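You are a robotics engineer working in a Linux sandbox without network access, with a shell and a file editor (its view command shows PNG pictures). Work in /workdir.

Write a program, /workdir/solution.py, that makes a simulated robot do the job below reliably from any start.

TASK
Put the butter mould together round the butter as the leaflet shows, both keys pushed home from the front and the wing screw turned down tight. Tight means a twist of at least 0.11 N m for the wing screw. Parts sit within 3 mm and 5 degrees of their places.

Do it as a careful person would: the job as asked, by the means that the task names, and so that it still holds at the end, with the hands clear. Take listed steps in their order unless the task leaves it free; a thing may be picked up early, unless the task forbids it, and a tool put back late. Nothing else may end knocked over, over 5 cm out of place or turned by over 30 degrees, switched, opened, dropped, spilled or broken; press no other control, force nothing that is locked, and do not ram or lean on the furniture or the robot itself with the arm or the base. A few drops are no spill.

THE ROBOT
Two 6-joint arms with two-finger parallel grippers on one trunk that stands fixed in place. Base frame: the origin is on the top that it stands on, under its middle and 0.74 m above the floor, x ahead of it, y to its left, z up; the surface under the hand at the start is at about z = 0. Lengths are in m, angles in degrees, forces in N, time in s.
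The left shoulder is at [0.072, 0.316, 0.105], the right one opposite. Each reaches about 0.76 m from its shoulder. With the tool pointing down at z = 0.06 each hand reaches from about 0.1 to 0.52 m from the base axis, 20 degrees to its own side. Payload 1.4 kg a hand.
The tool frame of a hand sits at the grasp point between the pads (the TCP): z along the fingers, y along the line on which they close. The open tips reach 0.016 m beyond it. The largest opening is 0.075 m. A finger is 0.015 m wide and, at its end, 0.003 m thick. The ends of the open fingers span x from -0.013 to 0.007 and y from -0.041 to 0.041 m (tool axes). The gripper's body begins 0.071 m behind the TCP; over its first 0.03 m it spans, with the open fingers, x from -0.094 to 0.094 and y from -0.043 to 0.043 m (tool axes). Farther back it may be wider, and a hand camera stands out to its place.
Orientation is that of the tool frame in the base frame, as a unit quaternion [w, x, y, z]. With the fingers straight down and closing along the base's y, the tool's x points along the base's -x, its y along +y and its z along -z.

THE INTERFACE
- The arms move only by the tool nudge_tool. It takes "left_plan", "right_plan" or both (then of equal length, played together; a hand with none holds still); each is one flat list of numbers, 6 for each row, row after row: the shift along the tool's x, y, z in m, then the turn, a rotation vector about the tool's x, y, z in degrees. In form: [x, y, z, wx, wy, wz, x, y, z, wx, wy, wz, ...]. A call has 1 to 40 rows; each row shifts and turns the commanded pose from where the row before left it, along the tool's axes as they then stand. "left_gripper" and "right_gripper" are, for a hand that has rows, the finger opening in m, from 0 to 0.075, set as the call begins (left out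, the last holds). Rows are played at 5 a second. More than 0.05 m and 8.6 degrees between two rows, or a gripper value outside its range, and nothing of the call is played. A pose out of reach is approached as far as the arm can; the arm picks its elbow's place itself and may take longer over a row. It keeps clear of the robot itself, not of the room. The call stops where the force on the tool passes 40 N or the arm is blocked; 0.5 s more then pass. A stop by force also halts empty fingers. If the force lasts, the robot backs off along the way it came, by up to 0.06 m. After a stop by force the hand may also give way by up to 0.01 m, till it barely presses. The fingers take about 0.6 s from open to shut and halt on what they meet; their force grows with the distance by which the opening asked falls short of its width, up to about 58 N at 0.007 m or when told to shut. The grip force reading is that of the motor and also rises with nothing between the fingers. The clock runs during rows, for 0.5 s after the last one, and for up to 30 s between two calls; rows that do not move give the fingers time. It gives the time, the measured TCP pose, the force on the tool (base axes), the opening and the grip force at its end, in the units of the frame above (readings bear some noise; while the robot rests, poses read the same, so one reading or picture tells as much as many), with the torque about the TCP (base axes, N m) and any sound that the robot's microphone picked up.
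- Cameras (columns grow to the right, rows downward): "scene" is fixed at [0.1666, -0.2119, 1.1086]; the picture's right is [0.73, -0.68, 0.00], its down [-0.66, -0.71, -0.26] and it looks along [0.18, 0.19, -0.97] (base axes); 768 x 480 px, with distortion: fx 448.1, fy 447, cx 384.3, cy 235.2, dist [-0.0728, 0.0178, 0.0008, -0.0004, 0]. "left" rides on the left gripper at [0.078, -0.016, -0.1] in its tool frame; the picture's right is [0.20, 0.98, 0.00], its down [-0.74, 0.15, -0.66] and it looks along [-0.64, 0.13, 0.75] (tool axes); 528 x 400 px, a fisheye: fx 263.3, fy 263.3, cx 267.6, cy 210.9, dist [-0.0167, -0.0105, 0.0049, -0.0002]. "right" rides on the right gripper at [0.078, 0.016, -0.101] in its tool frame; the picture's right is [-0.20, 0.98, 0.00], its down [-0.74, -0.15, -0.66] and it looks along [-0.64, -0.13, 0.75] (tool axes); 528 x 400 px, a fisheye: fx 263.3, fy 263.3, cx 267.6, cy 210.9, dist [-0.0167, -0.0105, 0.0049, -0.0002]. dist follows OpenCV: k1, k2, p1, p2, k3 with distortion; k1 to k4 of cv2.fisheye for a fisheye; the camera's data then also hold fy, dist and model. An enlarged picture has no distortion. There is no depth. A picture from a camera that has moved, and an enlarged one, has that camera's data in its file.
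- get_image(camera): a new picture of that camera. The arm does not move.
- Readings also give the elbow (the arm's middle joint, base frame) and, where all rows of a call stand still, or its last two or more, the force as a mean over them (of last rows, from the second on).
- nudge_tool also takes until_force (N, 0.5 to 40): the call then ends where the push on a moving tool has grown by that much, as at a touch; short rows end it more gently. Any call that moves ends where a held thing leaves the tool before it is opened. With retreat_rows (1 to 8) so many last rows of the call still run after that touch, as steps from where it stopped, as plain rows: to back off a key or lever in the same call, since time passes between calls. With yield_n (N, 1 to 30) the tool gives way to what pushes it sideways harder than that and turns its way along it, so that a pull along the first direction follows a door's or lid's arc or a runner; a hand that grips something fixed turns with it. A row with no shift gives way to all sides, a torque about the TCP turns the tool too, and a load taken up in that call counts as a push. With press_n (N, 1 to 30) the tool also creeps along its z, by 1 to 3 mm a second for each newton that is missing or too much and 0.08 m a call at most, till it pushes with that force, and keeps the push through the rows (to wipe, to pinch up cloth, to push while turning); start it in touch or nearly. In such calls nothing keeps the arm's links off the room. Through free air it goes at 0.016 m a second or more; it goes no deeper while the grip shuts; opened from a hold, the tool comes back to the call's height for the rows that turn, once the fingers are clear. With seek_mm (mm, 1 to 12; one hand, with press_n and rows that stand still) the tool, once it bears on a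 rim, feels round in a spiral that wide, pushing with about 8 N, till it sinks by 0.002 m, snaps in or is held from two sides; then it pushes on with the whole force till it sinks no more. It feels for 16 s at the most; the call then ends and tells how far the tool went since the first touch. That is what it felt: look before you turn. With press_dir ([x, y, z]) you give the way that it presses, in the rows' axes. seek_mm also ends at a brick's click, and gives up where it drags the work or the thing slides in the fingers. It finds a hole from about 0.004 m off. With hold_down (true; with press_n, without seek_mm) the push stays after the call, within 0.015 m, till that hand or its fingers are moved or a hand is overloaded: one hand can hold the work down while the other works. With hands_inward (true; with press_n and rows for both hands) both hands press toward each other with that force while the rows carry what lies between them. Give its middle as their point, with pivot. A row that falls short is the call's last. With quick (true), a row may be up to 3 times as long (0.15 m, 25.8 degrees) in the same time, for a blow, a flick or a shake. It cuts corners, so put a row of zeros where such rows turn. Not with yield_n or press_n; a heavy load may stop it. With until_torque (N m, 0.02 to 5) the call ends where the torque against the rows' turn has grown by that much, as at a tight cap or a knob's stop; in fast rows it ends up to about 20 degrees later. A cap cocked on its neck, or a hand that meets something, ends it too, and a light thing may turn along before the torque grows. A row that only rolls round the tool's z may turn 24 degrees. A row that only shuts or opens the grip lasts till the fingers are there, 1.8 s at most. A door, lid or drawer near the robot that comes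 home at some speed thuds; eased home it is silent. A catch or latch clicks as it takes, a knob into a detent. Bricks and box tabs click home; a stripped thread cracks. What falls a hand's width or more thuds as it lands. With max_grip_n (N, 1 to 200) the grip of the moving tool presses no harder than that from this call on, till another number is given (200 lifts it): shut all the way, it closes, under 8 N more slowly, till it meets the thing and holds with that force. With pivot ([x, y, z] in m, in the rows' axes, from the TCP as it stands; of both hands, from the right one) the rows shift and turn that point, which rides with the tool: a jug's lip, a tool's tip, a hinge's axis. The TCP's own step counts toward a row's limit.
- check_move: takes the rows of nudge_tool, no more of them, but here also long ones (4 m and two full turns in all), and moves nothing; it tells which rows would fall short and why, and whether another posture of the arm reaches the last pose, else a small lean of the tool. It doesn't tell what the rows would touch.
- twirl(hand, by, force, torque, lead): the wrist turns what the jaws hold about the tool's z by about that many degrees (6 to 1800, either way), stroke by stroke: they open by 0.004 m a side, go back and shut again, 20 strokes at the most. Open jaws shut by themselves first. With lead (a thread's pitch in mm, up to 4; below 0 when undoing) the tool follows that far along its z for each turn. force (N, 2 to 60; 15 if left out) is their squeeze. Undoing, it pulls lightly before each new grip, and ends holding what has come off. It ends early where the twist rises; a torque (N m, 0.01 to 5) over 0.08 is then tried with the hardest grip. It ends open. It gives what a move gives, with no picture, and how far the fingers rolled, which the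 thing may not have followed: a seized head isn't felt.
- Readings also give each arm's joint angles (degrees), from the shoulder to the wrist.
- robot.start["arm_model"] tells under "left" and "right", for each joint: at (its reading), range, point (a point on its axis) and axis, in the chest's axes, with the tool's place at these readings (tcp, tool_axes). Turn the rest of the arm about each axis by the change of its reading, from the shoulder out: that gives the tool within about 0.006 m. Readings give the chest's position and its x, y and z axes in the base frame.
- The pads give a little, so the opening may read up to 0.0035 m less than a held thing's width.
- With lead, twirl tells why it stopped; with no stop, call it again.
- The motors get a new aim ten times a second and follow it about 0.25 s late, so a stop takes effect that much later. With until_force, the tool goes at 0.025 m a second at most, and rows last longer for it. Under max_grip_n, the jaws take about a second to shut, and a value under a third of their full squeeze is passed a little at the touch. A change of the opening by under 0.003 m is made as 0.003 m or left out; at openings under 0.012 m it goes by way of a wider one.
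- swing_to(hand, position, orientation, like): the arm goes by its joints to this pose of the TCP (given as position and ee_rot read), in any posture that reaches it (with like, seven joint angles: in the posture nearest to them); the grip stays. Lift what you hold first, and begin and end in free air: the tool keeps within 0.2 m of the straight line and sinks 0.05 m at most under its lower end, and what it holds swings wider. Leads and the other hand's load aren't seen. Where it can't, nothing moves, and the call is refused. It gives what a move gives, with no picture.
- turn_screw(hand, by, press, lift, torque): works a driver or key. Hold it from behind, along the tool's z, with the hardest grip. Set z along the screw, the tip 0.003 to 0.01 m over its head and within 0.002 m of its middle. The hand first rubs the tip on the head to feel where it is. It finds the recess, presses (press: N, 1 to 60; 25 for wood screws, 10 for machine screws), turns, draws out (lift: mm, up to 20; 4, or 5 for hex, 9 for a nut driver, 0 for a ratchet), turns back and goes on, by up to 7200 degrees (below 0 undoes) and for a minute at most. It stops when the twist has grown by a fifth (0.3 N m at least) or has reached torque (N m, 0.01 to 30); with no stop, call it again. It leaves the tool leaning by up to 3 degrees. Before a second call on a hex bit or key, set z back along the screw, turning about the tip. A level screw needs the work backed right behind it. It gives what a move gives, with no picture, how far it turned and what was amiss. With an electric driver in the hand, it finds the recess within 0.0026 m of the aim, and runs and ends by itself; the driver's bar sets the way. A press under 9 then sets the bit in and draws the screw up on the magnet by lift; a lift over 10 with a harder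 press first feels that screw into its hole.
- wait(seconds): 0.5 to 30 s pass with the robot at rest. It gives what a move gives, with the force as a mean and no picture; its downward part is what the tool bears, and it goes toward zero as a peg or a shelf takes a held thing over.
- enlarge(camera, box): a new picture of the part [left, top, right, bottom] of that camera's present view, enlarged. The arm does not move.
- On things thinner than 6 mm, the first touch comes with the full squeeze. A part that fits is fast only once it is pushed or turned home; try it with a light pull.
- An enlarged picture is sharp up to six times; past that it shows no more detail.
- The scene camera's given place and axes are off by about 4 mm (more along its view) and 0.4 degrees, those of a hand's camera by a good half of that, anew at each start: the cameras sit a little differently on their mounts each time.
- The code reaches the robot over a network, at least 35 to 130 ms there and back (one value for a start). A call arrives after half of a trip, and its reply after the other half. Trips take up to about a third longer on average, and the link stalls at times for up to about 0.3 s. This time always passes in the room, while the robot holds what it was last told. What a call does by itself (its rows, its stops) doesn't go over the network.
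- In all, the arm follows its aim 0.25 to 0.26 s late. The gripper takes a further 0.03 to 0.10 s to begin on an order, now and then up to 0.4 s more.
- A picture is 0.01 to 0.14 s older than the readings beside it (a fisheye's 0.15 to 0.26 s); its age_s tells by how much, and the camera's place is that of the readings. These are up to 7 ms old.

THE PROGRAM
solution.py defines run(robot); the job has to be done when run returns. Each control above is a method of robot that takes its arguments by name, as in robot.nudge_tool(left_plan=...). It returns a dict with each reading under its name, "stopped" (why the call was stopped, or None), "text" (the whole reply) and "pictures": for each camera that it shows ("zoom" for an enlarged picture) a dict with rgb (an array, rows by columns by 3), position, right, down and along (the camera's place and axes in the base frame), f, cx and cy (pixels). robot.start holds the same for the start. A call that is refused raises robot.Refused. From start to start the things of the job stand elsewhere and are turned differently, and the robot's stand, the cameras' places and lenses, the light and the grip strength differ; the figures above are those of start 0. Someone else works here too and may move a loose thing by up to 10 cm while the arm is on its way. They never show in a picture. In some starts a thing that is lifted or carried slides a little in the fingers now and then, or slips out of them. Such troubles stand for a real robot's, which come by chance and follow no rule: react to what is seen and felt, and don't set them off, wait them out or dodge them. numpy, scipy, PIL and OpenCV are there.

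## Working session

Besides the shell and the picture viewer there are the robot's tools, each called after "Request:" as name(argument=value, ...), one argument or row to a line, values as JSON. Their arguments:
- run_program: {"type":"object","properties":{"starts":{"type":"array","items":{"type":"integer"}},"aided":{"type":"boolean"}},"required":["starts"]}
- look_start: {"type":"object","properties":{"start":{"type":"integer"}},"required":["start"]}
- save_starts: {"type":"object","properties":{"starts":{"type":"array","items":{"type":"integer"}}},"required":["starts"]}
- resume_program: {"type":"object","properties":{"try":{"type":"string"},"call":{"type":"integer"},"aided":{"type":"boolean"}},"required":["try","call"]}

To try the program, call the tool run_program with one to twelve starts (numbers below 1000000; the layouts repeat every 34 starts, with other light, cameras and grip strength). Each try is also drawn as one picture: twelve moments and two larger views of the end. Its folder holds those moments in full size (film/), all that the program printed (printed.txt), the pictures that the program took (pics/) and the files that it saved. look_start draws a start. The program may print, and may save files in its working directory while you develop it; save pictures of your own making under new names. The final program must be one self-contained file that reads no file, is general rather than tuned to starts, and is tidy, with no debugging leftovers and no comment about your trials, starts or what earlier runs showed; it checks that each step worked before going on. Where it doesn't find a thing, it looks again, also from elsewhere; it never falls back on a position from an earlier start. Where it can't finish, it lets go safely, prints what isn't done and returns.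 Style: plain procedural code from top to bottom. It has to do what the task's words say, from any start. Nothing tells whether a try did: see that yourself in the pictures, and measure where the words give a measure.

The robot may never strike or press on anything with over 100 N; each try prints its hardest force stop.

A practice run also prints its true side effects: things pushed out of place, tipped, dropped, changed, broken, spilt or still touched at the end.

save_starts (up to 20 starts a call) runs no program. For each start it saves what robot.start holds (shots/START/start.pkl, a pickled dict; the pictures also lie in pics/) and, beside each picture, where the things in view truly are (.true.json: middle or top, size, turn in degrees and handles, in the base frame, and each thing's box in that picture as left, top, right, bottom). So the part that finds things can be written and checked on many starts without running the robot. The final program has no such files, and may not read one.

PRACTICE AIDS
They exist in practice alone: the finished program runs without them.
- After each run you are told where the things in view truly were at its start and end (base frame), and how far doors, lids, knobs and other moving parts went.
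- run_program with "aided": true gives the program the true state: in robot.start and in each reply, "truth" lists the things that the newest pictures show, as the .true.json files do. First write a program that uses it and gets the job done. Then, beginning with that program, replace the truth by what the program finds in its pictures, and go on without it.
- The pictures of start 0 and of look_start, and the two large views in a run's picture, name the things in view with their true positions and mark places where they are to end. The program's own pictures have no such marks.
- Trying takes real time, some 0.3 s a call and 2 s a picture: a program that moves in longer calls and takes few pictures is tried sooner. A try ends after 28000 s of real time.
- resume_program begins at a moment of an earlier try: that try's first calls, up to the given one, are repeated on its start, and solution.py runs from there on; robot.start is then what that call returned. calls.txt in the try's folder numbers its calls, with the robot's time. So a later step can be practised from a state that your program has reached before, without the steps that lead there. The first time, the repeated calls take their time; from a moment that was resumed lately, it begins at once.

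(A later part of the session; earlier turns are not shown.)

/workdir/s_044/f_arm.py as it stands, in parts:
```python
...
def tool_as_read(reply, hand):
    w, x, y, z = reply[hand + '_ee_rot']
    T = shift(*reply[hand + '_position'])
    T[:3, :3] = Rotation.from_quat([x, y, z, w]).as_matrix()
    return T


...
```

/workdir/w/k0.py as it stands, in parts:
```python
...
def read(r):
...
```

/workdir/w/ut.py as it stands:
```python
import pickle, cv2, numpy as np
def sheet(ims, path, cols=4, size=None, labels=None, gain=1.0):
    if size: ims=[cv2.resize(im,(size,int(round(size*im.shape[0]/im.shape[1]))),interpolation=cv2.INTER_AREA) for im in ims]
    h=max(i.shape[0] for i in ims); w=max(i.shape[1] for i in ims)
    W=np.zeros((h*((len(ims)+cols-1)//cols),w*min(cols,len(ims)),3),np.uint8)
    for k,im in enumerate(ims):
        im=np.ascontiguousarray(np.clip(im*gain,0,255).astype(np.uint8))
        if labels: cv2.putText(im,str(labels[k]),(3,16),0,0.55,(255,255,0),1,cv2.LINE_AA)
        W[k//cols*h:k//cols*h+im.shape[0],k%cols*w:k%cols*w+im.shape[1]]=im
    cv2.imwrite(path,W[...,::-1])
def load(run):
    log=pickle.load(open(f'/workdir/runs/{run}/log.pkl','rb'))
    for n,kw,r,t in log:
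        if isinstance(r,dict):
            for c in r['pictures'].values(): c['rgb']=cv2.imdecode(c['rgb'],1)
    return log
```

```bash
cd /workdir; cat w/calls.py; python3 w/calls.py 044_start53 180 192; sed -n 1,400p runs/044_start53/trace.txt | cut -c1-200 | grep -n -i -A12 -B25 "shut to" | head -70
```

```text
exec(open('/workdir/w/env.py').read())
log=load(sys.argv[1])
for k in range(int(sys.argv[2]),int(sys.argv[3])+1):
    n,kw,r,t=log[k]
    if n in('get_image','enlarge') or isinstance(r,str): print(k,n,r if isinstance(r,str) else ''); continue
    h=kw.get('hand') or ('left' if 'left_plan' in kw else 'right')
    print(k,n[:5],h[0],len(kw.get(h+'_plan',[]))//6,'g',kw.get(h+'_gripper'),kw.get('max_grip_n'),'t',r['t'],'p',np.round(np.array(r[h+'_position'])/MM),'gap',r[h+'_finger_gap'],'gf',r[h+'_gripper_force'],'F',r[h+'_wrist_force'],*[f'{a}={str(b)[:90]}' for a,b in r.items() if a not in('t','text','pictures','stopped') and not a.startswith(('left_','right_','chest')) ],(r['stopped'] or '')[:70])
180 nudge r 8 g None None t 257.5 p [ 416. -131.   55.] gap 0.0719 gf 0.1 F [-0.8, 0.8, 1.2] right joints allow a turn about the tool's z of=[200.0, -40.0] 
181 get_image 
182 enlarge 
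183 nudge r 7 g None None t 259.7 p [ 417. -130.   55.] gap 0.0719 gf 0.0 F [-1.3, 1.0, 2.0] right joints allow a turn about the tool's z of=[200.0, -40.0] 
184 get_image 
185 enlarge 
186 nudge r 6 g None None t 261.6 p [ 416. -130.   25.] gap 0.0719 gf 0.2 F [-2.2, -0.1, 0.8] right joints allow a turn about the tool's z of=[200.0, -40.0] 
187 nudge r 1 g 0.0475 5 t 263.7 p [ 417. -130.   24.] gap 0.0468 gf 14.1 F [-0.7, 0.9, 2.0] right joints allow a turn about the tool's z of=[200.0, -40.0] 
188 nudge r 1 g 0.0 5 t 265.0 p [ 417. -129.   24.] gap 0.0428 gf 18.4 F [-1.7, -0.8, 2.4] right joints allow a turn about the tool's z of=[200.0, -40.0] 
189 nudge r 1 g 0.0548 200 t 265.9 p [ 417. -129.   24.] gap 0.0546 gf 0.0 F [-1.2, 0.0, 1.4] right joints allow a turn about the tool's z of=[200.0, -40.0] 
190 nudge r 15 g None None t 269.5 p [ 419. -128.  197.] gap 0.0546 gf 0.1 F [-7.6, -1.2, -5.9] right joints allow a turn about the tool's z of=[10.0, -40.0] 
191 swing r 0 g None None t 270.9 p [ 418. -129.  197.] gap 0.0546 gf 0.0 F [-6.1, -0.8, -3.4] 
192 nudge r 8 g 0.07200000000000001 None t 273.1 p [ 418. -131.  105.] gap 0.0716 gf 0.1 F [0.2, -0.7, 0.6] right joints allow a turn about the tool's z of=[200.0, -40.0] 
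31- 115   look l | load m0.59/1592 slip [1.9 0.7 0.6] [ 2.4 -0.2 -2.6]
32- 115 set_down (510.0,175.0,0.0,90.0)
33- 119   look l | load m0.60/1579 slip [2.  0.4 0.6] [ 2.4 -0.1 -2.2]
34- 124 pick left pattern (510.0,175.0,0.0,90.0) grip [-35.   0.  20.] tilt 15 lean 0  up [0. 0. 1.]
35- 128   look l pattern m0.94/1713 w0.92 shift [ 1.5 -1.2 -1.3]
36- 131   look l pattern m0.93/1733 w0.92 shift [-1.7 -1.  -0.4]
37- 134   look l pattern m0.93/1736 w0.92 shift [-1.7 -0.1 -0.3]
38- 137   look l pattern m0.93/1734 w0.92 shift [-1.7 -0.2 -0.4]
39- 139   gap 51.2
40- 143   look l | load m0.91/1669 slip [ 0.7 -0.2  1.6] [-0.1  0.4 -0.5]
41- 143 insert pattern block
42- 147   look l base m0.86/639 w0.78 shift [ 0.2 -2.9 -0.3] | load m0.93/1619 off [  2.8   4.1 140.7] [12.  -4.5  0.6]
43- 151   look l base m0.81/490 w0.77 shift [-0.2 -3.5 -0.3] | load m0.93/1641 off [-1.   2.5 27.2] [0.8 0.2 0.2]
44- 154   look l base m0.82/531 w0.80 shift [-0.1 -0.3  0.2] | load m0.93/1652 off [ 0.8  0.1 29.5] [ 0.1 -0.2  0.1]
45- 158   look l base m0.79/539 w0.78 shift [-0.2 -0.3 -0.1] | load m0.92/1656 off [-0.3 -0.8 10.6] [ 0.   0.1 -0. ]
46- 161   look l base m0.80/537 w0.79 shift [ 0.1 -0.5 -0.1] | load m0.92/1659 off [-0.4 -0.5  9. ] [-0.3  0.2 -0.1]
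47- 164   look l base m0.78/540 w0.78 shift [ 0.1 -0.6  0.1] | load m0.92/1657 off [ 0.1 -0.  10.1] [-0.2 -0.2 -0.1]
48- 166   feed [ 0.4  0.8 -0.3]
49- 168   look l base m0.77/487 w0.76 shift [-0.2 -0.6 -0.1] | load m0.92/1663 off [ 0.5 -0.1 -0.1] [-0.2 -0.   0. ]
50- 173   look l pattern m0.93/1683 w0.87 shift [ 0.4 -1.4 -0.1] at (0.6,-0.1,31.8,0.1)
51- 173 STEP butter
52- 173 pick right butter (421.7,-131.1,5.0,89.7) grip [ 0.  0. 23.] tilt -35 lean 0  up [0. 0. 1.]
53- 179   look r butter m0.85/271 w0.82 shift [-2.8  0.1  2.5]
54- 182   look r butter m0.82/272 w0.75 shift [-2.2 -1.3  0.6]
55- 185   look r butter m0.84/273 w0.78 shift [-1.  -0.4  0.2]
56: 188 TROUBLE shut the right fingers shut to 43 mm on a thing of 50 mm
57- 188 STEP recover
58- 190 STEP butter+
59- 190 pick right butter (423.4,-128.8,5.0,90.5) grip [ 0.  0. 23.] tilt -35 lean 0  up [0. 0. 1.]
60- 194   again r 0.57 w0.15
61- 196   again r 0.63 w0.18
62- 198   look r butter m0.62/279 w0.17 shift [-6.2  1.4 15. ]
63- 198 TROUBLE pick the butter is not where it was
64- 198 STEP recover+
65- 200 found_at_home False
66- 216   fallen_near butter [ 428. -125.   25.] 0.13 (417.7,-129.7,31.8,89.5) [-0.01  0.31 -0.95] m0.72/244 gain 0.47
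67- 228   fallen_near butter [ 423. -130.   16.] 0.07 (429.6,-129.6,-3.3,89.5) [-0.01 -0.29  0.96] m0.70/397 gain 0.49
68- 228   settled (429.6,-129.6,12.8,89.5) [-0.01 -0.29  0.96] False
```

```bash
cd /workdir; cat w/env.py | head -60; cat > w/t60.py <<'E'
exec(open('/workdir/w/env.py').read())
import glob,os
for d in sorted(glob.glob('runs/0[34]*_start*')):
    run=os.path.basename(d)
    if not os.path.exists(d+'/log.pkl'): continue
    try: log=load(run)
    except Exception as e: continue
    out=[]
    for k,(n,kw,r,t) in enumerate(log):
        if n=='nudge_tool' and not isinstance(r,str) and kw.get('max_grip_n',200)<10:
            h='left' if 'left_plan' in kw else 'right'
            out.append(f"{k}{h[0]}:{kw[h+'_gripper']*1000:.1f}->{r[h+'_finger_gap']*1000:.1f}/{r[h+'_gripper_force']:.0f}")
    if out: print(run,' '.join(out[:8]))
E
python3 w/t60.py
```

```text
import time,sys,glob
for f in sorted(glob.glob('/workdir/s/[a-x]_*.py'))+['/workdir/w/ut.py','/workdir/w/dv.py']: exec(compile(open(f).read(),f,'exec'))
np.set_printoptions(precision=2, suppress=True, linewidth=200)
def err(t,tr):
    k={'full rack':'rack'}.get(t['kind'],t['kind'])
    c=[u for u in tr if u['kind']==k]
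    if not c: return '?'
    at=middle_of(t) if k!='leaflet' else t['pose'][:3,3]
    u=min(c,key=lambda u:norm(at[:2]-u['centre'][:2])); d=norm(at[:2]-u['centre'][:2])*1e3
    a=wrap(yaw_of(t['pose'])-yaw_of(u['pose']))/DEG
    if k not in('key','rack','leaflet','base'): a=(a+90)%180-90
    return ('!!' if d>25 or abs(a)>10 else '')+f"{d:.0f}/{a:.0f}/{t.get('match',0):.2f}/{t.get('colour',0):.1f}"
class Rep:
    Refused=KeyError
    def __init__(s,log): s.log=log; s.start=log[0][2]
def survey_views(run):
    log=load(run); R=Rep(log); THINGS.clear()
    for a in ARMS.values(): a['offset']=np.zeros(6)
    begin(R); V=[]
    for n,kw,r,t in log[1:]:
        if n=='nudge_tool' and isinstance(r,dict): take_readings(r)
        elif n=='get_image' and kw['camera']!='scene': R.get_image=lambda camera:r; V.append(picture(kw['camera']))
        if len(V)==8: break
    return V
def replay(run):
    global LOG,STATES
    LOG=load(run); STATES,T=pickle.load(open(f'/workdir/runs/{run}/states.pkl','rb')); TABLE.update(T)
def restore(st):
    A,T=copy.deepcopy(st); THINGS[:]=T
    for h in SIDE: ARMS[h].clear(); ARMS[h].update({'barred':[],'tried':[],**A[h]})
import copy
def state_at(call): return [s for s in STATES if s[0]<=call][-1]
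def feed_from(n):
    R=Rep(LOG); ROBOT['robot']=R; R.get_image=lambda camera:copy.deepcopy(LOG[n][2]); R.enlarge=lambda **k:copy.deepcopy(LOG[n+1][2])
def relook(call):
    n,before,k,hand,a,kw,after=state_at(call); restore(before); feed_from(n); subject=THINGS[k] if k is not None else None
    return look(hand,subject,*a,**kw),subject,hand
def shown(call,both=True):
    n,before,k,hand,a,kw,after=state_at(call); restore(after); feed_from(n); v=picture(hand); z=enlarged(v,np.zeros((1,3)))
    things=([THINGS[k]]+([THINGS[k]['on']] if 'on' in THINGS[k] else []) if k is not None else [])+([ARMS[hand]['load']] if ARMS[hand]['load'] else [])
    return [overlay(w,things,THINGS) for w in ([v,z] if both else [z])]
031_start1 169r:47.0->47.9/4 193l:47.0->47.9/4
031_start10 123r:47.0->47.1/7
031_start11 112l:47.0->47.2/7 137l:47.0->47.2/7
031_start13 176r:47.0->48.1/5 203l:47.0->48.1/4
031_start17 124l:47.0->47.9/4
031_start18 200l:47.0->48.0/4
031_start2 163r:47.0->47.3/7
031_start21 172l:47.0->47.9/4
031_start7 189r:47.0->48.4/4
031_start8 193l:47.0->47.2/7
031_start9 181l:47.0->47.9/4 207l:47.0->47.9/5
036_start11 118l:47.5->47.6/9 119l:0.0->47.2/7 150l:47.5->47.2/8 151l:0.0->47.2/8
036_start12 143r:47.5->47.6/11 144r:0.0->47.2/8 168l:47.5->48.0/11 169l:0.0->47.2/7
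036_start14 172l:47.5->48.0/4 173l:0.0->48.0/4 195l:47.5->47.8/5 196l:0.0->47.8/5
036_start15 173l:47.5->48.7/3 174l:0.0->46.6/9 202l:47.5->47.9/3 203l:0.0->47.9/3
036_start17 115l:47.5->47.5/8 116l:0.0->47.2/7
036_start18 201l:47.5->48.0/4 202l:0.0->48.0/4
036_start21 134l:47.5->47.0/8 135l:0.0->47.0/7
036_start22 221r:47.5->48.6/3 222r:0.0->48.6/3
036_start7 301r:47.5->47.7/10 302r:0.0->47.1/7 315r:0.0->47.1/8 367r:47.5->48.4/4 368r:0.0->48.4/3
036_start8 184l:47.5->48.0/4 185l:0.0->48.0/4
040_start0 167l:47.5->47.1/7 168l:0.0->47.1/7 200l:47.5->48.0/4 201l:0.0->48.0/5
040_start1 260r:47.5->47.9/4 261r:0.0->47.9/4 288l:47.5->47.9/5 289l:0.0->47.9/4
040_start14 182l:47.5->47.9/4 183l:0.0->47.9/4 239l:47.5->47.8/4 240l:0.0->47.8/4
040_start15 193l:47.5->48.0/4 194l:0.0->48.0/5 198l:0.0->1.3/0
040_start18 257l:47.5->48.0/4 258l:0.0->48.0/4
040_start2 195r:47.5->48.3/4 196r:0.0->48.3/3
040_start22 484r:47.5->48.3/3 485r:0.0->48.3/4
040_start3 177r:47.5->47.8/6 178r:0.0->47.8/4 208l:47.5->48.0/4 209l:0.0->48.0/4
040_start4 196r:47.5->48.2/4 197r:0.0->48.2/4 230l:47.5->47.9/5 231l:0.0->47.9/4
040_start6 238l:47.5->48.0/4 239l:0.0->48.0/4
040_start9 224r:47.5->47.9/4 225r:0.0->47.9/4 252l:47.5->47.9/4 253l:0.0->47.9/4
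043_start15 1l:0.0->1.3/0 53l:47.5->47.2/7 54l:0.0->47.0/7 76l:47.5->47.9/4 77l:0.0->47.9/4
044_start36 178r:47.5->46.8/10 196r:47.5->48.5/4 197r:0.0->48.5/4
044_start42 234l:47.5->48.0/4 235l:0.0->48.0/4
044_start44 199r:47.5->47.2/6 200r:0.0->47.2/6 204r:0.0->5.8/0 256r:47.5->47.9/5 257r:0.0->47.9/5
044_start48 162r:47.5->47.3/9 163r:0.0->46.3/9 197l:47.5->47.9/3 198l:0.0->47.9/3
044_start49 170l:47.5->47.4/9 171l:0.0->47.1/7 193l:47.5->47.9/4 194l:0.0->47.9/4
044_start50 130l:47.5->48.0/4 131l:0.0->48.0/4
044_start52 230l:47.5->47.3/9 231l:0.0->47.0/7
044_start53 187r:47.5->46.8/14 188r:0.0->42.8/18 252r:47.5->48.0/4 253r:0.0->48.0/5
044_start54 230l:47.5->47.1/8 242l:47.5->47.8/4 243l:0.0->47.8/5
044_start55 228l:47.5->48.0/4 229l:0.0->48.0/4
044_start56 341r:47.5->47.2/7 342r:0.0->47.2/6 369l:47.5->48.0/3 370l:0.0->48.0/4
044_start57 292r:47.5->47.1/7 293r:0.0->47.1/6
```

```bash
cd /workdir; ls runs/044_start53 runs/044_start53/film; cat runs/044_start53/printed.txt | tail -20; grep -n "butter" s/i_plan.py s/b_shapes.py | cut -c1-260
```

```text
runs/044_start53:
calls.txt
falls.pkl
film
film.png
log.pkl
marks.pkl
pics
printed.txt
solution.py
states.pkl
trace.txt

runs/044_start53/film:
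00_0s.png
01_30s.png
02_62s.png
03_90s.png
04_121s.png
05_156s.png
06_188s.png
07_237s.png
08_296s.png
09_394s.png
10_478s.png
11_574s.png
Stopped because the butter is not where it was. Not done: butter, back side, front side, first end board, second end board, pressing block, bridge bar, first key, second key, wing screw, tightening the wing screw.
calls 347 real s 807 cpu 117
s/i_plan.py:76:    """Poses where the part can be set down for a while, and how welcome each is; butter stays on its slab or the pattern block if it can."""
s/i_plan.py:83:    if part['kind'] == 'butter':
s/i_plan.py:260:                if kind in ('pattern', 'butter'):
s/i_plan.py:276:    return [thing for thing in standing() if thing['kind'] in PARTS and thing['kind'] != 'butter' and 'on' not in thing]
s/b_shapes.py:146:    'butter': shape('butter', [prism(rect(95.6, 50.8), 0, 32.2, bevel=3.2)]),
```

```bash
cd /workdir; cat > w/t60.py <<'E'
exec(open('/workdir/w/env.py').read())
import glob,os
for d in sorted(glob.glob('runs/0[34]*_start*')):
    run=os.path.basename(d)
    if not os.path.exists(d+'/log.pkl') or run<'036': continue
    try: log=load(run)
    except Exception as e: continue
    R=[(k,n,kw,r) for k,(n,kw,r,t) in enumerate(log) if isinstance(r,dict) and 'left_finger_gap' in r and n not in('get_image','enlarge')]
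    for i,(k,n,kw,r) in enumerate(R):
        if n=='nudge_tool' and kw.get('max_grip_n',200)<10:
            h='left' if 'left_plan' in kw else 'right'
            if kw[h+'_gripper']==0: continue
            T=tool_as_read(r,h)
            print(run,k,h[0],f"z{T[2,3]*1000:.0f} zz{T[2,2]:.2f} xz{T[2,0]:.2f} from {R[i-1][3][h+'_finger_gap']*1000:.1f}",' '.join(f"| {R[j][3]['t']-R[j-1][3]['t']:.1f}s {R[j][3][h+'_finger_gap']*1000:.1f}/{R[j][3][h+'_gripper_force']:.1f}" for j in range(i,min(i+4,len(R)))))
E
python3 w/t60.py
```

```text
036_start11 118 l z31 zz-0.94 xz-0.33 from 72.0 | 2.0s 47.6/9.1 | 0.8s 47.2/7.1 | 1.5s 47.2/6.9 | 1.2s 47.2/7.1
036_start11 150 l z38 zz-1.00 xz-0.06 from 72.0 | 2.0s 47.2/8.4 | 0.8s 47.2/7.5 | 1.5s 47.2/7.4 | 1.2s 47.2/8.2
036_start12 143 r z24 zz-0.96 xz0.28 from 72.2 | 2.0s 47.6/10.7 | 0.7s 47.2/7.6 | 1.4s 47.2/8.4 | 1.2s 47.2/7.7
036_start12 168 l z73 zz-1.00 xz-0.06 from 72.2 | 1.9s 48.0/10.8 | 0.8s 47.2/7.3 | 1.4s 47.2/7.3 | 1.2s 47.2/7.4
036_start14 172 l z31 zz-0.87 xz-0.48 from 72.2 | 2.2s 48.0/4.2 | 0.8s 48.0/3.6 | 1.4s 48.0/4.3 | 1.2s 48.0/4.6
036_start14 195 l z72 zz-1.00 xz-0.09 from 72.0 | 2.4s 47.8/4.6 | 0.8s 47.8/4.7 | 1.4s 47.8/4.3 | 1.2s 47.8/4.4
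036_start15 173 l z22 zz-0.81 xz-0.58 from 72.2 | 2.1s 48.7/2.7 | 1.3s 46.6/8.9 | 2.0s 47.4/4.1 | 1.3s 47.4/4.1
036_start15 202 l z67 zz-0.99 xz-0.07 from 72.4 | 2.2s 47.9/2.8 | 0.9s 47.9/3.2 | 2.0s 47.0/4.5 | 1.3s 47.0/5.0
036_start17 115 l z39 zz-0.99 xz-0.08 from 72.4 | 2.0s 47.5/8.4 | 0.8s 47.2/7.4 | 1.5s 47.2/7.1 | 1.2s 47.2/7.2
036_start18 201 l z32 zz-1.00 xz-0.01 from 72.0 | 2.1s 48.0/4.0 | 0.8s 48.0/4.5 | 1.3s 48.0/4.0 | 1.2s 48.0/4.2
036_start21 134 l z36 zz-1.00 xz-0.05 from 72.2 | 2.2s 47.0/7.6 | 0.8s 47.0/7.3 | 1.5s 47.0/7.1 | 1.2s 47.0/7.1
036_start22 221 r z27 zz-0.98 xz0.17 from 71.7 | 2.0s 48.6/3.1 | 0.8s 48.6/2.6 | 1.4s 48.6/3.0 | 1.3s 48.6/2.6
036_start7 301 r z25 zz-0.94 xz-0.33 from 71.9 | 2.0s 47.7/10.4 | 0.8s 47.1/7.4 | 1.4s 47.1/7.1 | 1.4s 47.1/7.9
036_start7 367 r z69 zz-1.00 xz-0.05 from 71.6 | 2.0s 48.4/3.5 | 0.8s 48.4/3.3 | 1.4s 48.4/3.0 | 1.2s 48.4/3.4
036_start8 184 l z38 zz-1.00 xz-0.06 from 72.2 | 2.2s 48.0/4.3 | 0.8s 48.0/4.3 | 1.4s 48.0/4.2 | 1.2s 48.0/4.1
040_start0 167 l z26 zz-0.89 xz-0.46 from 72.3 | 2.1s 47.1/7.4 | 0.7s 47.1/7.2 | 1.4s 47.1/7.1 | 1.1s 47.1/6.8
040_start0 200 l z28 zz-1.00 xz-0.08 from 72.0 | 2.2s 48.0/4.2 | 0.7s 48.0/4.8 | 1.4s 48.0/4.2 | 1.1s 48.0/4.3
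040_start1 260 r z26 zz-0.94 xz-0.35 from 72.1 | 2.2s 47.9/4.1 | 0.8s 47.9/4.4 | 1.4s 47.9/3.7 | 1.3s 47.9/4.0
040_start1 288 l z26 zz-1.00 xz-0.07 from 72.1 | 2.2s 47.9/4.6 | 0.8s 47.9/4.3 | 1.5s 47.9/3.8 | 1.2s 47.9/3.8
040_start14 182 l z29 zz-0.88 xz-0.48 from 72.2 | 2.2s 47.9/3.8 | 1.0s 47.9/3.6 | 1.4s 47.9/4.6 | 1.2s 47.9/4.3
040_start14 239 l z75 zz-1.00 xz-0.02 from 71.9 | 2.2s 47.8/4.5 | 0.8s 47.8/4.5 | 1.4s 47.8/4.5 | 1.6s 47.8/4.6
040_start15 193 l z27 zz-0.81 xz-0.58 from 72.2 | 2.4s 48.0/4.4 | 0.8s 48.0/4.7 | 1.5s 48.0/3.6 | 1.8s 33.4/0.1
040_start18 257 l z33 zz-1.00 xz-0.01 from 72.0 | 2.1s 48.0/4.4 | 0.8s 48.0/4.1 | 1.3s 48.0/4.2 | 1.2s 48.0/4.6
040_start2 195 r z24 zz-0.90 xz-0.44 from 71.4 | 2.0s 48.3/3.9 | 0.7s 48.3/3.3 | 1.4s 48.3/3.0 | 1.1s 48.3/3.5
040_start22 484 r z32 zz-0.99 xz-0.11 from 72.6 | 2.2s 48.3/3.3 | 0.8s 48.3/4.2 | 1.4s 48.3/4.0 | 1.3s 48.3/4.2
040_start3 177 r z22 zz-0.99 xz0.13 from 71.6 | 2.4s 47.8/5.5 | 0.8s 47.8/4.5 | 1.4s 47.8/4.5 | 1.2s 47.8/4.7
040_start3 208 l z34 zz-0.99 xz-0.13 from 72.2 | 2.2s 48.0/3.8 | 0.8s 48.0/4.5 | 1.4s 48.0/4.1 | 1.2s 48.0/4.3
040_start4 196 r z25 zz-1.00 xz-0.04 from 72.2 | 2.2s 48.2/3.7 | 0.8s 48.2/4.2 | 1.3s 48.2/3.5 | 1.2s 48.2/3.9
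040_start4 230 l z35 zz-1.00 xz0.04 from 72.0 | 2.4s 47.9/4.6 | 0.7s 47.9/4.3 | 1.4s 47.9/4.2 | 1.1s 47.9/4.6
040_start6 238 l z30 zz-1.00 xz-0.08 from 72.2 | 2.2s 48.0/3.9 | 0.8s 48.0/4.2 | 1.3s 48.0/3.6 | 1.2s 48.0/4.0
040_start9 224 r z23 zz-0.97 xz-0.25 from 72.2 | 2.2s 47.9/4.4 | 0.8s 47.9/3.5 | 1.4s 47.9/4.1 | 1.1s 47.9/4.3
040_start9 252 l z36 zz-0.99 xz-0.09 from 72.2 | 2.2s 47.9/4.2 | 0.8s 47.9/4.0 | 1.3s 47.9/4.6 | 1.2s 47.9/3.7
043_start15 53 l z24 zz-0.90 xz-0.43 from 72.2 | 2.5s 47.2/7.4 | 0.9s 47.0/7.4 | 1.4s 47.0/7.1 | 1.3s 47.0/7.1
043_start15 76 l z70 zz-0.99 xz-0.09 from 72.1 | 2.3s 47.9/4.1 | 0.8s 47.9/4.1 | 1.5s 47.9/4.6 | 1.6s 47.9/4.6
044_start36 178 r z32 zz-1.00 xz-0.07 from 72.2 | 2.5s 46.8/10.4 | 0.7s 46.8/11.0 | 1.0s 58.8/0.1 | 3.4s 58.8/0.0
044_start36 196 r z30 zz-1.00 xz-0.07 from 71.8 | 2.2s 48.5/3.8 | 0.8s 48.5/3.5 | 1.8s 47.3/6.6 | 1.2s 47.3/6.3
044_start42 234 l z32 zz-1.00 xz-0.06 from 72.2 | 2.1s 48.0/4.3 | 0.8s 48.0/4.3 | 1.4s 48.0/4.1 | 1.2s 48.0/4.2
044_start44 199 r z28 zz-1.00 xz-0.09 from 72.4 | 2.6s 47.2/6.2 | 0.9s 47.2/6.5 | 1.4s 47.2/6.6 | 1.9s 32.0/0.0
044_start44 256 r z26 zz-0.99 xz-0.10 from 71.6 | 2.4s 47.9/4.6 | 0.8s 47.9/4.6 | 1.4s 47.9/4.0 | 1.2s 47.9/4.0
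044_start48 162 r z23 zz-0.98 xz-0.20 from 72.0 | 2.2s 47.3/9.3 | 1.3s 46.3/8.6 | 1.3s 46.3/8.6 | 1.2s 46.3/8.7
044_start48 197 l z31 zz-0.99 xz-0.13 from 72.2 | 2.2s 47.9/3.1 | 0.7s 47.9/3.4 | 1.9s 45.2/17.5 | 1.2s 45.5/7.7
044_start49 170 l z26 zz-0.81 xz-0.58 from 72.3 | 2.0s 47.4/8.8 | 0.8s 47.1/7.2 | 1.3s 47.1/7.3 | 1.2s 47.1/7.4
044_start49 193 l z72 zz-1.00 xz0.01 from 72.1 | 2.1s 47.9/3.6 | 0.8s 47.9/4.5 | 1.4s 47.9/3.9 | 1.6s 47.9/4.1
044_start50 130 l z38 zz-0.99 xz-0.15 from 72.2 | 2.2s 48.0/4.5 | 0.7s 48.0/4.0 | 1.4s 48.0/4.2 | 1.2s 48.0/3.9
044_start52 230 l z32 zz-1.00 xz-0.00 from 72.2 | 2.0s 47.3/8.9 | 0.7s 47.0/7.2 | 1.4s 47.0/7.8 | 1.1s 47.0/7.6
044_start53 187 r z24 zz-0.80 xz-0.59 from 71.9 | 2.1s 46.8/14.1 | 1.3s 42.8/18.4 | 0.9s 54.6/0.0 | 3.6s 54.6/0.1
044_start53 252 r z24 zz-0.80 xz-0.58 from 71.9 | 2.4s 48.0/4.5 | 0.7s 48.0/5.1 | 1.9s 42.2/19.0 | 1.7s 41.5/7.4
044_start54 230 l z37 zz-0.99 xz-0.11 from 72.2 | 2.8s 47.1/8.0 | 0.8s 47.1/7.0 | 0.9s 59.1/0.1 | 3.4s 59.1/0.1
044_start54 242 l z34 zz-0.99 xz-0.11 from 72.0 | 2.1s 47.8/3.8 | 0.8s 47.8/4.6 | 1.3s 47.8/4.2 | 1.2s 47.8/4.1
044_start55 228 l z35 zz-1.00 xz-0.05 from 72.2 | 2.2s 48.0/4.4 | 0.8s 48.0/4.5 | 1.3s 48.0/4.1 | 1.2s 48.0/4.0
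044_start56 341 r z28 zz-0.80 xz-0.60 from 72.5 | 2.6s 47.2/6.7 | 0.8s 47.2/6.5 | 1.3s 47.2/6.3 | 1.2s 47.2/6.8
044_start56 369 l z77 zz-1.00 xz-0.05 from 72.2 | 2.2s 48.0/3.3 | 0.9s 48.0/3.8 | 1.4s 48.0/3.3 | 1.5s 48.0/4.1
044_start57 292 r z27 zz-1.00 xz-0.08 from 72.2 | 2.2s 47.1/6.8 | 0.7s 47.1/6.2 | 1.4s 47.1/7.4 | 1.2s 47.1/7.0
```

```bash
cd /workdir; sed -i 's/if a not in(.t.,.text.,.pictures.,.stopped.)/if a not in("t","text","pictures","stopped") and "joints allow" not in a/' w/calls.py; python3 w/calls.py 044_start36 177 181;python3 w/calls.py 044_start36 195 199; python3 w/calls.py 044_start54 229 233; python3 w/calls.py 044_start48 196 200;  python3 w/calls.py 044_start53 251 256; python3 - <<'E'
exec(open('/workdir/w/env.py').read())
for run,ks in (('044_start36',(178,179)),('044_start48',(199,)),('044_start53',(187,188))):
    log=load(run)
    for k in ks: print(run,k,{a:b for a,b in log[k][1].items() if 'plan' not in a},'\n   ',log[k][2]['text'][:300].replace('\n',' ; '), '...', log[k][2]['text'][-200:].replace('\n',' ; '))
E
```

```text
177 nudge r 5 g None None t 252.8 p [ 431. -206.   35.] gap 0.0722 gf 0.0 F [-0.4, -0.6, 2.4] 
178 nudge r 1 g 0.0475 5 t 255.3 p [ 430. -207.   32.] gap 0.0468 gf 10.4 F [-1.6, -0.3, 1.8] stopped in row 1 (right hand)=the held thing left the tool; the commanded pose is now the measured one stopped in row 1 (right hand): the held thing left the tool; the comma
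179 swing r 0 g None None t 256.0 p [ 430. -206.   32.] gap 0.0468 gf 11.0 F [0.1, 0.0, -0.3] stopped (right hand)=the held thing left the tool; the commanded pose is now the measured one stopped (right hand): the held thing left the tool; the commanded pose
180 nudge r 1 g 0.058800000000000005 200 t 257.0 p [ 430. -206.   32.] gap 0.0588 gf 0.1 F [-0.3, -0.4, -0.1] 
181 nudge r 14 g None None t 260.4 p [ 431. -206.  197.] gap 0.0588 gf 0.0 F [0.0, -0.9, -2.9] 
195 nudge r 5 g None None t 274.4 p [ 432. -207.   32.] gap 0.0718 gf 0.0 F [-0.3, -0.1, 2.9] 
196 nudge r 1 g 0.0475 5 t 276.6 p [ 431. -207.   30.] gap 0.0485 gf 3.8 F [-2.0, -1.0, -0.1] 
197 nudge r 1 g 0.0 5 t 277.4 p [ 431. -207.   30.] gap 0.0485 gf 3.5 F [-2.3, -1.2, 0.0] 
198 nudge r 4 g None None t 279.2 p [ 431. -208.   51.] gap 0.0473 gf 6.6 F [-0.9, 0.1, -3.1] 
199 nudge r 3 g None None t 280.4 p [ 431. -207.   90.] gap 0.0473 gf 6.3 F [-3.4, -0.5, -5.1] 
229 nudge l 5 g None None t 388.4 p [ 258. -106.   37.] gap 0.0722 gf 0.1 F [0.9, -1.6, 1.3] 
230 nudge l 1 g 0.0475 5 t 391.2 p [ 258. -106.   37.] gap 0.0471 gf 8.0 F [0.4, -0.4, -0.3] stopped in row 1 (left hand)=the held thing left the tool; the commanded pose is now the measured one stopped in row 1 (left hand): the held thing left the tool; the comman
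231 swing l 0 g None None t 392.0 p [ 258. -106.   37.] gap 0.0471 gf 7.0 F [0.1, -0.6, 0.4] stopped (left hand)=the held thing left the tool; the commanded pose is now the measured one stopped (left hand): the held thing left the tool; the commanded pose 
232 nudge l 1 g 0.0591 200 t 392.9 p [ 258. -106.   37.] gap 0.0591 gf 0.1 F [-0.1, -0.3, -0.1] 
233 nudge l 14 g None None t 396.3 p [ 259. -106.  202.] gap 0.0591 gf 0.1 F [3.3, -7.9, 4.2] 
196 nudge l 5 g None None t 277.7 p [416. -18.  34.] gap 0.0722 gf 0.1 F [0.8, 0.0, 1.8] 
197 nudge l 1 g 0.0475 5 t 279.9 p [415. -18.  31.] gap 0.0479 gf 3.1 F [-0.8, 0.8, 2.1] 
198 nudge l 1 g 0.0 5 t 280.6 p [415. -18.  31.] gap 0.0479 gf 3.4 F [0.4, 0.5, 1.2] 
199 nudge l 4 g None None t 282.5 p [414. -16.  52.] gap 0.0452 gf 17.5 F [-2.6, 3.1, -3.4] 
200 nudge l 3 g None None t 283.7 p [418. -22.  88.] gap 0.0455 gf 7.7 F [8.6, -8.0, 0.7] 
251 nudge r 9 g None None t 371.4 p [ 415. -126.   25.] gap 0.0719 gf 0.1 F [-7.5, -3.3, 2.1] 
252 nudge r 1 g 0.0475 5 t 373.8 p [ 418. -123.   24.] gap 0.048 gf 4.5 F [-1.7, -1.2, 1.7] 
253 nudge r 1 g 0.0 5 t 374.5 p [ 418. -123.   24.] gap 0.048 gf 5.1 F [-1.4, -1.2, 2.2] 
254 nudge r 4 g None None t 376.4 p [ 412. -125.   40.] gap 0.0422 gf 19.0 F [2.6, 0.1, -3.5] 
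255 nudge r 3 g None None t 378.1 p [ 414. -124.   76.] gap 0.0415 gf 7.4 F [1.1, 0.0, -4.6] 
256 get_image 
044_start36 178 {'max_grip_n': 5, 'right_gripper': 0.0475} 
    t: 255.3 ; left_position: [0.2266, 0.3775, 0.2397] ; left_ee_rot: [0.255, -0.195, 0.946, 0.051] ; left_wrist_force: [0.4, -1.4, 0.3] ; left_mean force: [0.76, -0.37, 0.74] ; left_wrist_torque: [0.01, 0.03, 0.02] ; left_finger_gap: 0.0749 ; left_gripper_force: 0.1 ; left_joint angles: [-25.7, -29.8, 0.0, 101.1, 78.7 ... ition: [-0.0001, -0.0001, 0.105] ; chest axes: [[1.0, 0.0, 0.0], [0.0, 1.0, 0.0], [0.0, 0.0, 1.0]] ; stopped in row 1 (right hand): the held thing left the tool; the commanded pose is now the measured one
044_start36 179 {'hand': 'right', 'position': [0.4299999999999998, -0.20669999999999997, 0.031899999999999956], 'orientation': [0.031012826456157962, -0.5282184635113352, 0.8483508656394171, 0.018007447619704634]} 
    t: 256.0 ; left_position: [0.2267, 0.3773, 0.2397] ; left_ee_rot: [0.255, -0.195, 0.946, 0.051] ; left_wrist_force: [0.0, 0.1, 0.2] ; left_wrist_torque: [-0.01, -0.01, -0.02] ; left_finger_gap: 0.0749 ; left_gripper_force: 0.2 ; left_joint angles: [-25.6, -29.8, 0.0, 101.0, 78.7, 88.7, -1.9] ; left_elbow: [-0.0399, ... chest position: [-0.0001, -0.0001, 0.105] ; chest axes: [[1.0, 0.0, 0.0], [0.0, 1.0, 0.0], [0.0, 0.0, 1.0]] ; stopped (right hand): the held thing left the tool; the commanded pose is now the measured one
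044_start48 199 {} 
    t: 282.5 ; left_position: [0.4138, -0.0164, 0.0517] ; left_ee_rot: [0.027, 0.974, 0.217, -0.063] ; left_wrist_force: [-2.6, 3.1, -3.4] ; left_wrist_torque: [0.03, -0.07, -0.04] ; left_finger_gap: 0.0452 ; left_gripper_force: 17.5 ; left_joint angles: [44.0, 46.8, 0.0, 54.5, 80.1, 82.3, -111.0] ; left_elbow: [0.2131 ...  ; right_elbow: [-0.04, -0.2501, 0.334] ; left joints allow a turn about the tool's z of: [0.0, -30.0] ; chest position: [0.0002, 0.0, 0.1049] ; chest axes: [[1.0, 0.0, 0.0], [0.0, 1.0, 0.0], [0.0, 0.0, 1.0]]
044_start53 187 {'max_grip_n': 5, 'right_gripper': 0.0475} 
    t: 263.7 ; left_position: [0.2187, 0.3686, 0.24] ; left_ee_rot: [0.243, -0.252, 0.936, 0.038] ; left_wrist_force: [1.6, -0.7, 2.4] ; left_mean force: [1.16, -0.74, 1.96] ; left_wrist_torque: [-0.05, 0.04, -0.05] ; left_finger_gap: 0.0601 ; left_gripper_force: 0.0 ; left_joint angles: [-25.3, -30.4, 0.0, 100.6, 81.3 ... _elbow: [0.186, -0.263, 0.3449] ; right joints allow a turn about the tool's z of: [200.0, -40.0] ; chest position: [0.0001, 0.0001, 0.1051] ; chest axes: [[1.0, 0.0, 0.0], [0.0, 1.0, 0.0], [0.0, 0.0, 1.0]]
044_start53 188 {'max_grip_n': 5, 'right_gripper': 0.0} 
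    t: 265.0 ; left_position: [0.2187, 0.3686, 0.24] ; left_ee_rot: [0.243, -0.252, 0.936, 0.038] ; left_wrist_force: [1.2, -0.7, 2.0] ; left_mean force: [0.72, -0.58, 1.79] ; left_wrist_torque: [0.03, 0.07, -0.01] ; left_finger_gap: 0.0601 ; left_gripper_force: 0.2 ; left_joint angles: [-25.3, -30.4, 0.0, 100.7, 81.3, ... _elbow: [0.186, -0.263, 0.3449] ; right joints allow a turn about the tool's z of: [200.0, -40.0] ; chest position: [0.0001, 0.0001, 0.1051] ; chest axes: [[1.0, 0.0, 0.0], [0.0, 1.0, 0.0], [0.0, 0.0, 1.0]]
```

```bash
cd /workdir; cat w/raw.py; python3 w/raw.py 044_start53:185 044_start53:194 044_start53:198 044_start53:216 044_start53:228 044_start53:257; sed -n 68,100p runs/044_start53/trace.txt | cut -c1-180
```

```text
exec(open('/workdir/w/env.py').read())
ims=[];lab=[];last=None
for a in sys.argv[1:]:
    run,c=a.split(':')
    if run!=last: L=load(run); last=run
    n=int(c)
    while not (isinstance(L[n][2],dict) and L[n][2]['pictures']): n+=1
    ims.append(list(L[n][2]['pictures'].values())[0]['rgb']); lab.append(f'{run[4:]}:{n}')
sheet(ims,'/workdir/w/a.png',min(len(ims),3),None,lab)
 228   settled (429.6,-129.6,12.8,89.5) [-0.01 -0.29  0.96] False
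 228 STEP butter++
 228 pick right butter (429.6,-129.6,12.8,89.5) grip [ 0.  0. 28.] tilt -35 lean 0  up [-0.01 -0.29  0.96]
 232   again r 0.52 w0.31
 234   again r 0.54 w0.36
 236   look r butter m0.55/228 w0.36 shift [ 0.3  5.3 14.1]
 239   again r 0.50 w0.38
 241   again r 0.50 w0.37
 243   look r butter m0.50/248 w0.38 shift [-3.8 -1.5  1.5]
 246   again r 0.50 w0.36
 248   again r 0.51 w0.39
 250   look r butter m0.51/250 w0.40 shift [-1.2 -0.4 -0. ]
 253   gap 48.0
 257   look r | load m0.86/248 slip [ -1.8  -0.2 -10.3] [-0.  -3.7  0.1]
 257 set_down (304.6,188.2,43.9,46.1)
 261   look r base m0.76/1576 w0.75 shift [ 0.5 -0.7 -8.1] | load m0.80/241 slip [-2.6  0.2 -9.9] [ 0.  -3.7 -0.1]
 266 pick left butter (303.7,184.8,43.9,46.3) grip [13.  0. 31.] tilt -3 lean 0  up [0. 0. 1.]
 272   look l butter m0.49/256 w0.75 shift [-3.5 -0.1  0. ] at (5.1,-1.2,43.9,120.2)
 272 TROUBLE pick the butter is not where it was
 272 STEP recover++
 274 inspect butter
 278   look l butter m0.51/225 w0.73 shift [ 1.8 -3.1  0.1] at (5.4,-1.2,43.9,120.1)
 278 found_at_home False
 292   fallen_near butter [305. 182.  25.] 0.13 (304.6,186.2,72.6,-133.5) [ 0.04 -0.05 -1.  ] m0.60/239 gain 0.54
 308   fallen_near butter [305. 185.  57.] 0.07 (305.2,185.4,71.6,-133.2) [-0.    0.02 -1.  ] m0.61/377 gain 0.59
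 308   settled (305.0,185.6,39.4,-133.2) [-0. -0.  1.] base
 308 STEP butter+++
 308 pick left butter (305.0,185.6,39.4,-133.2) grip [13.  0. 31.] tilt -3 lean 0  up [-0. -0.  1.]
 314   look l butter m0.49/257 w0.74 shift [ 2.2  5.8 -0.5] at (-0.9,-2.3,39.4,-59.7)
 314 TROUBLE pick the butter is not where it was
 314 STEP recover+++
 316 inspect butter
 322   look r butter m0.59/168 w0.75 shift [-0.4 -2.  -4.6] at (0.0,2.0,39.4,-60.7)
```

View /workdir/w/a.png

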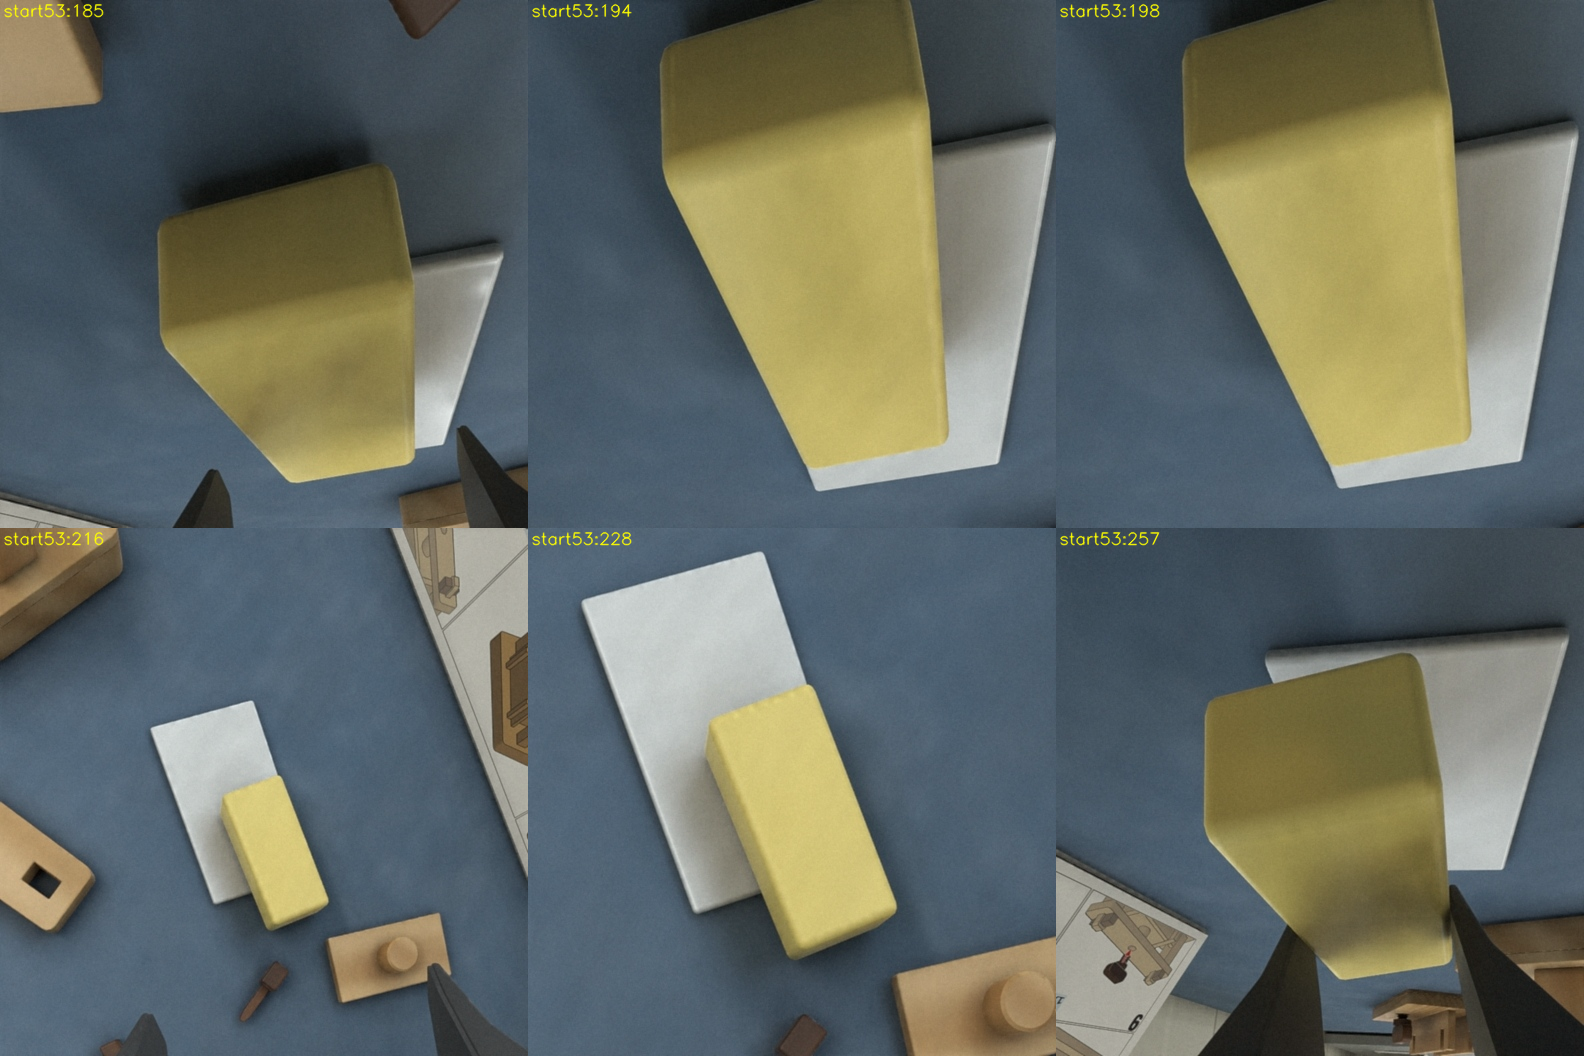

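```bash
cd /workdir; grep -n "STEP" runs/044_start57/trace.txt | tail -12; awk '/STEP wing screw$/,0' runs/044_start57/trace.txt | cut -c1-170 | head -70
```

```text
253: 785 STEP tighten
257: 794 STEP recover++
261: 800 STEP tighten+
264: 806 STEP recover+++
268: 812 STEP tighten++
271: 818 STEP recover++++
275: 824 STEP tighten+++
278: 830 STEP recover+++++
282: 836 STEP tighten++++
286: 845 STEP recover++++++
290: 851 STEP tighten+++++
293: 857 STEP recover+++++++
 737 STEP wing screw
 737 pick left screw (444.8,135.8,5.0,-81.8) grip [ 0.  0. 36.] tilt -25 lean 0  up [0. 0. 1.]
 743   look l screw m0.80/363 w0.82 shift [ 1.1 -4.4 -3.6]
 746   look l screw m0.81/387 w0.76 shift [-0.2 -0.6  0.8]
 749   look l screw m0.81/390 w0.76 shift [ 0.3 -0.1  0.2]
 751   gap 48.3
 755   look l | load m0.74/411 slip [-0.1 -1.3  2.4] [-3.4 -0.   0. ]
 755 insert wing screw
 759   look l bar m0.86/181 w0.75 shift [-4.2 -3.3 -8.6] | load m0.72/411 off [-2.4  0.2 16.4] [-1.2  0.7  0.5]
 762   look l bar m0.77/204 w0.78 shift [0.3 0.3 0.5] | load m0.70/406 off [-0.9  0.1 26.4] [-0.1  0.3  0.1]
 766   look l bar m0.83/184 w0.73 shift [0.1 0.3 0.5] | load m0.72/409 off [-0.3  0.3 13.2] [ 0.2  0.  -0. ]
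 771   wriggle True
 771   feed [ 0.2 -1.  -2.3]
 773   look l bar m0.84/169 w0.74 shift [0.6 0.7 0.2] | load m0.74/380 off [ 0.1 -2.3  4.5] [ 0.1 -0.1 -0.1]
 779   again l 0.35 w0.51
 781   look l screw m0.77/412 w0.72 shift [-9.  -6.3  8.5] at (-1.3,0.5,125.4,34.0)
 781 inspect screw
 785   look l screw m0.53/312 w0.64 shift [13.3  3.8 -2.9] at (3.6,2.0,122.0,30.8)
 785 STEP tighten
 791   look r screw m0.50/354 w0.61 shift [ 2.1  7.1 -3.7] at (2.8,1.3,121.9,40.6)
 794   look r screw m0.49/370 w0.62 shift [-0.5  0.5 -0.8] at (2.9,1.2,121.9,40.6)
 794 TROUBLE tighten the screw is not where it was
 794 STEP recover++
 794 inspect screw
 800   look l screw m0.80/313 w0.77 shift [ 7.2  0.7 -6.8] at (-1.1,-1.2,125.1,33.4)
 800 found_at_home True
 800 STEP tighten+
 806   look r screw m0.50/360 w0.60 shift [ 2.3  7.7 -0.6] at (2.9,1.4,122.0,40.8)
 806 TROUBLE tighten the screw is not where it was
 806 STEP recover+++
 806 inspect screw
 812   look l screw m0.80/310 w0.76 shift [ 6.3  2.1 -7.5] at (-1.1,-1.1,125.1,33.5)
 812 found_at_home True
 812 STEP tighten++
 818   look r screw m0.49/359 w0.60 shift [ 1.9  8.2 -0.6] at (2.5,1.0,122.1,40.1)
 818 TROUBLE tighten the screw is not where it was
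 818 STEP recover++++
 818 inspect screw
 824   look l screw m0.80/311 w0.76 shift [ 6.   1.8 -7.9] at (-1.1,-1.1,125.2,33.5)
 824 found_at_home True
 824 STEP tighten+++
 830   look r screw m0.48/360 w0.59 shift [ 2.   7.8 -1. ] at (3.0,1.6,122.3,40.9)
 830 TROUBLE tighten the screw is not where it was
 830 STEP recover+++++
 830 inspect screw
 836   look l screw m0.79/309 w0.76 shift [ 6.2  1.8 -7. ] at (-1.1,-1.1,125.0,33.4)
 836 found_at_home True
 836 STEP tighten++++
 842   look r screw m0.50/361 w0.61 shift [ 2.1  7.6 -0.5] at (2.6,1.2,122.0,40.3)
 845   look r screw m0.48/374 w0.61 shift [ 0.2  0.6 -1.3] at (2.9,1.3,121.9,40.3)
 845 TROUBLE tighten the screw is not where it was
 845 STEP recover++++++
 845 inspect screw
 851   look l screw m0.80/308 w0.76 shift [ 5.4  0.7 -7.5] at (-1.0,-1.1,125.1,33.4)
 851 found_at_home True
 851 STEP tighten+++++
 857   look r screw m0.47/356 w0.59 shift [ 1.9  7.1 -0.9] at (3.2,1.8,122.2,41.4)
 857 TROUBLE tighten the screw is not where it was
 857 STEP recover+++++++
```

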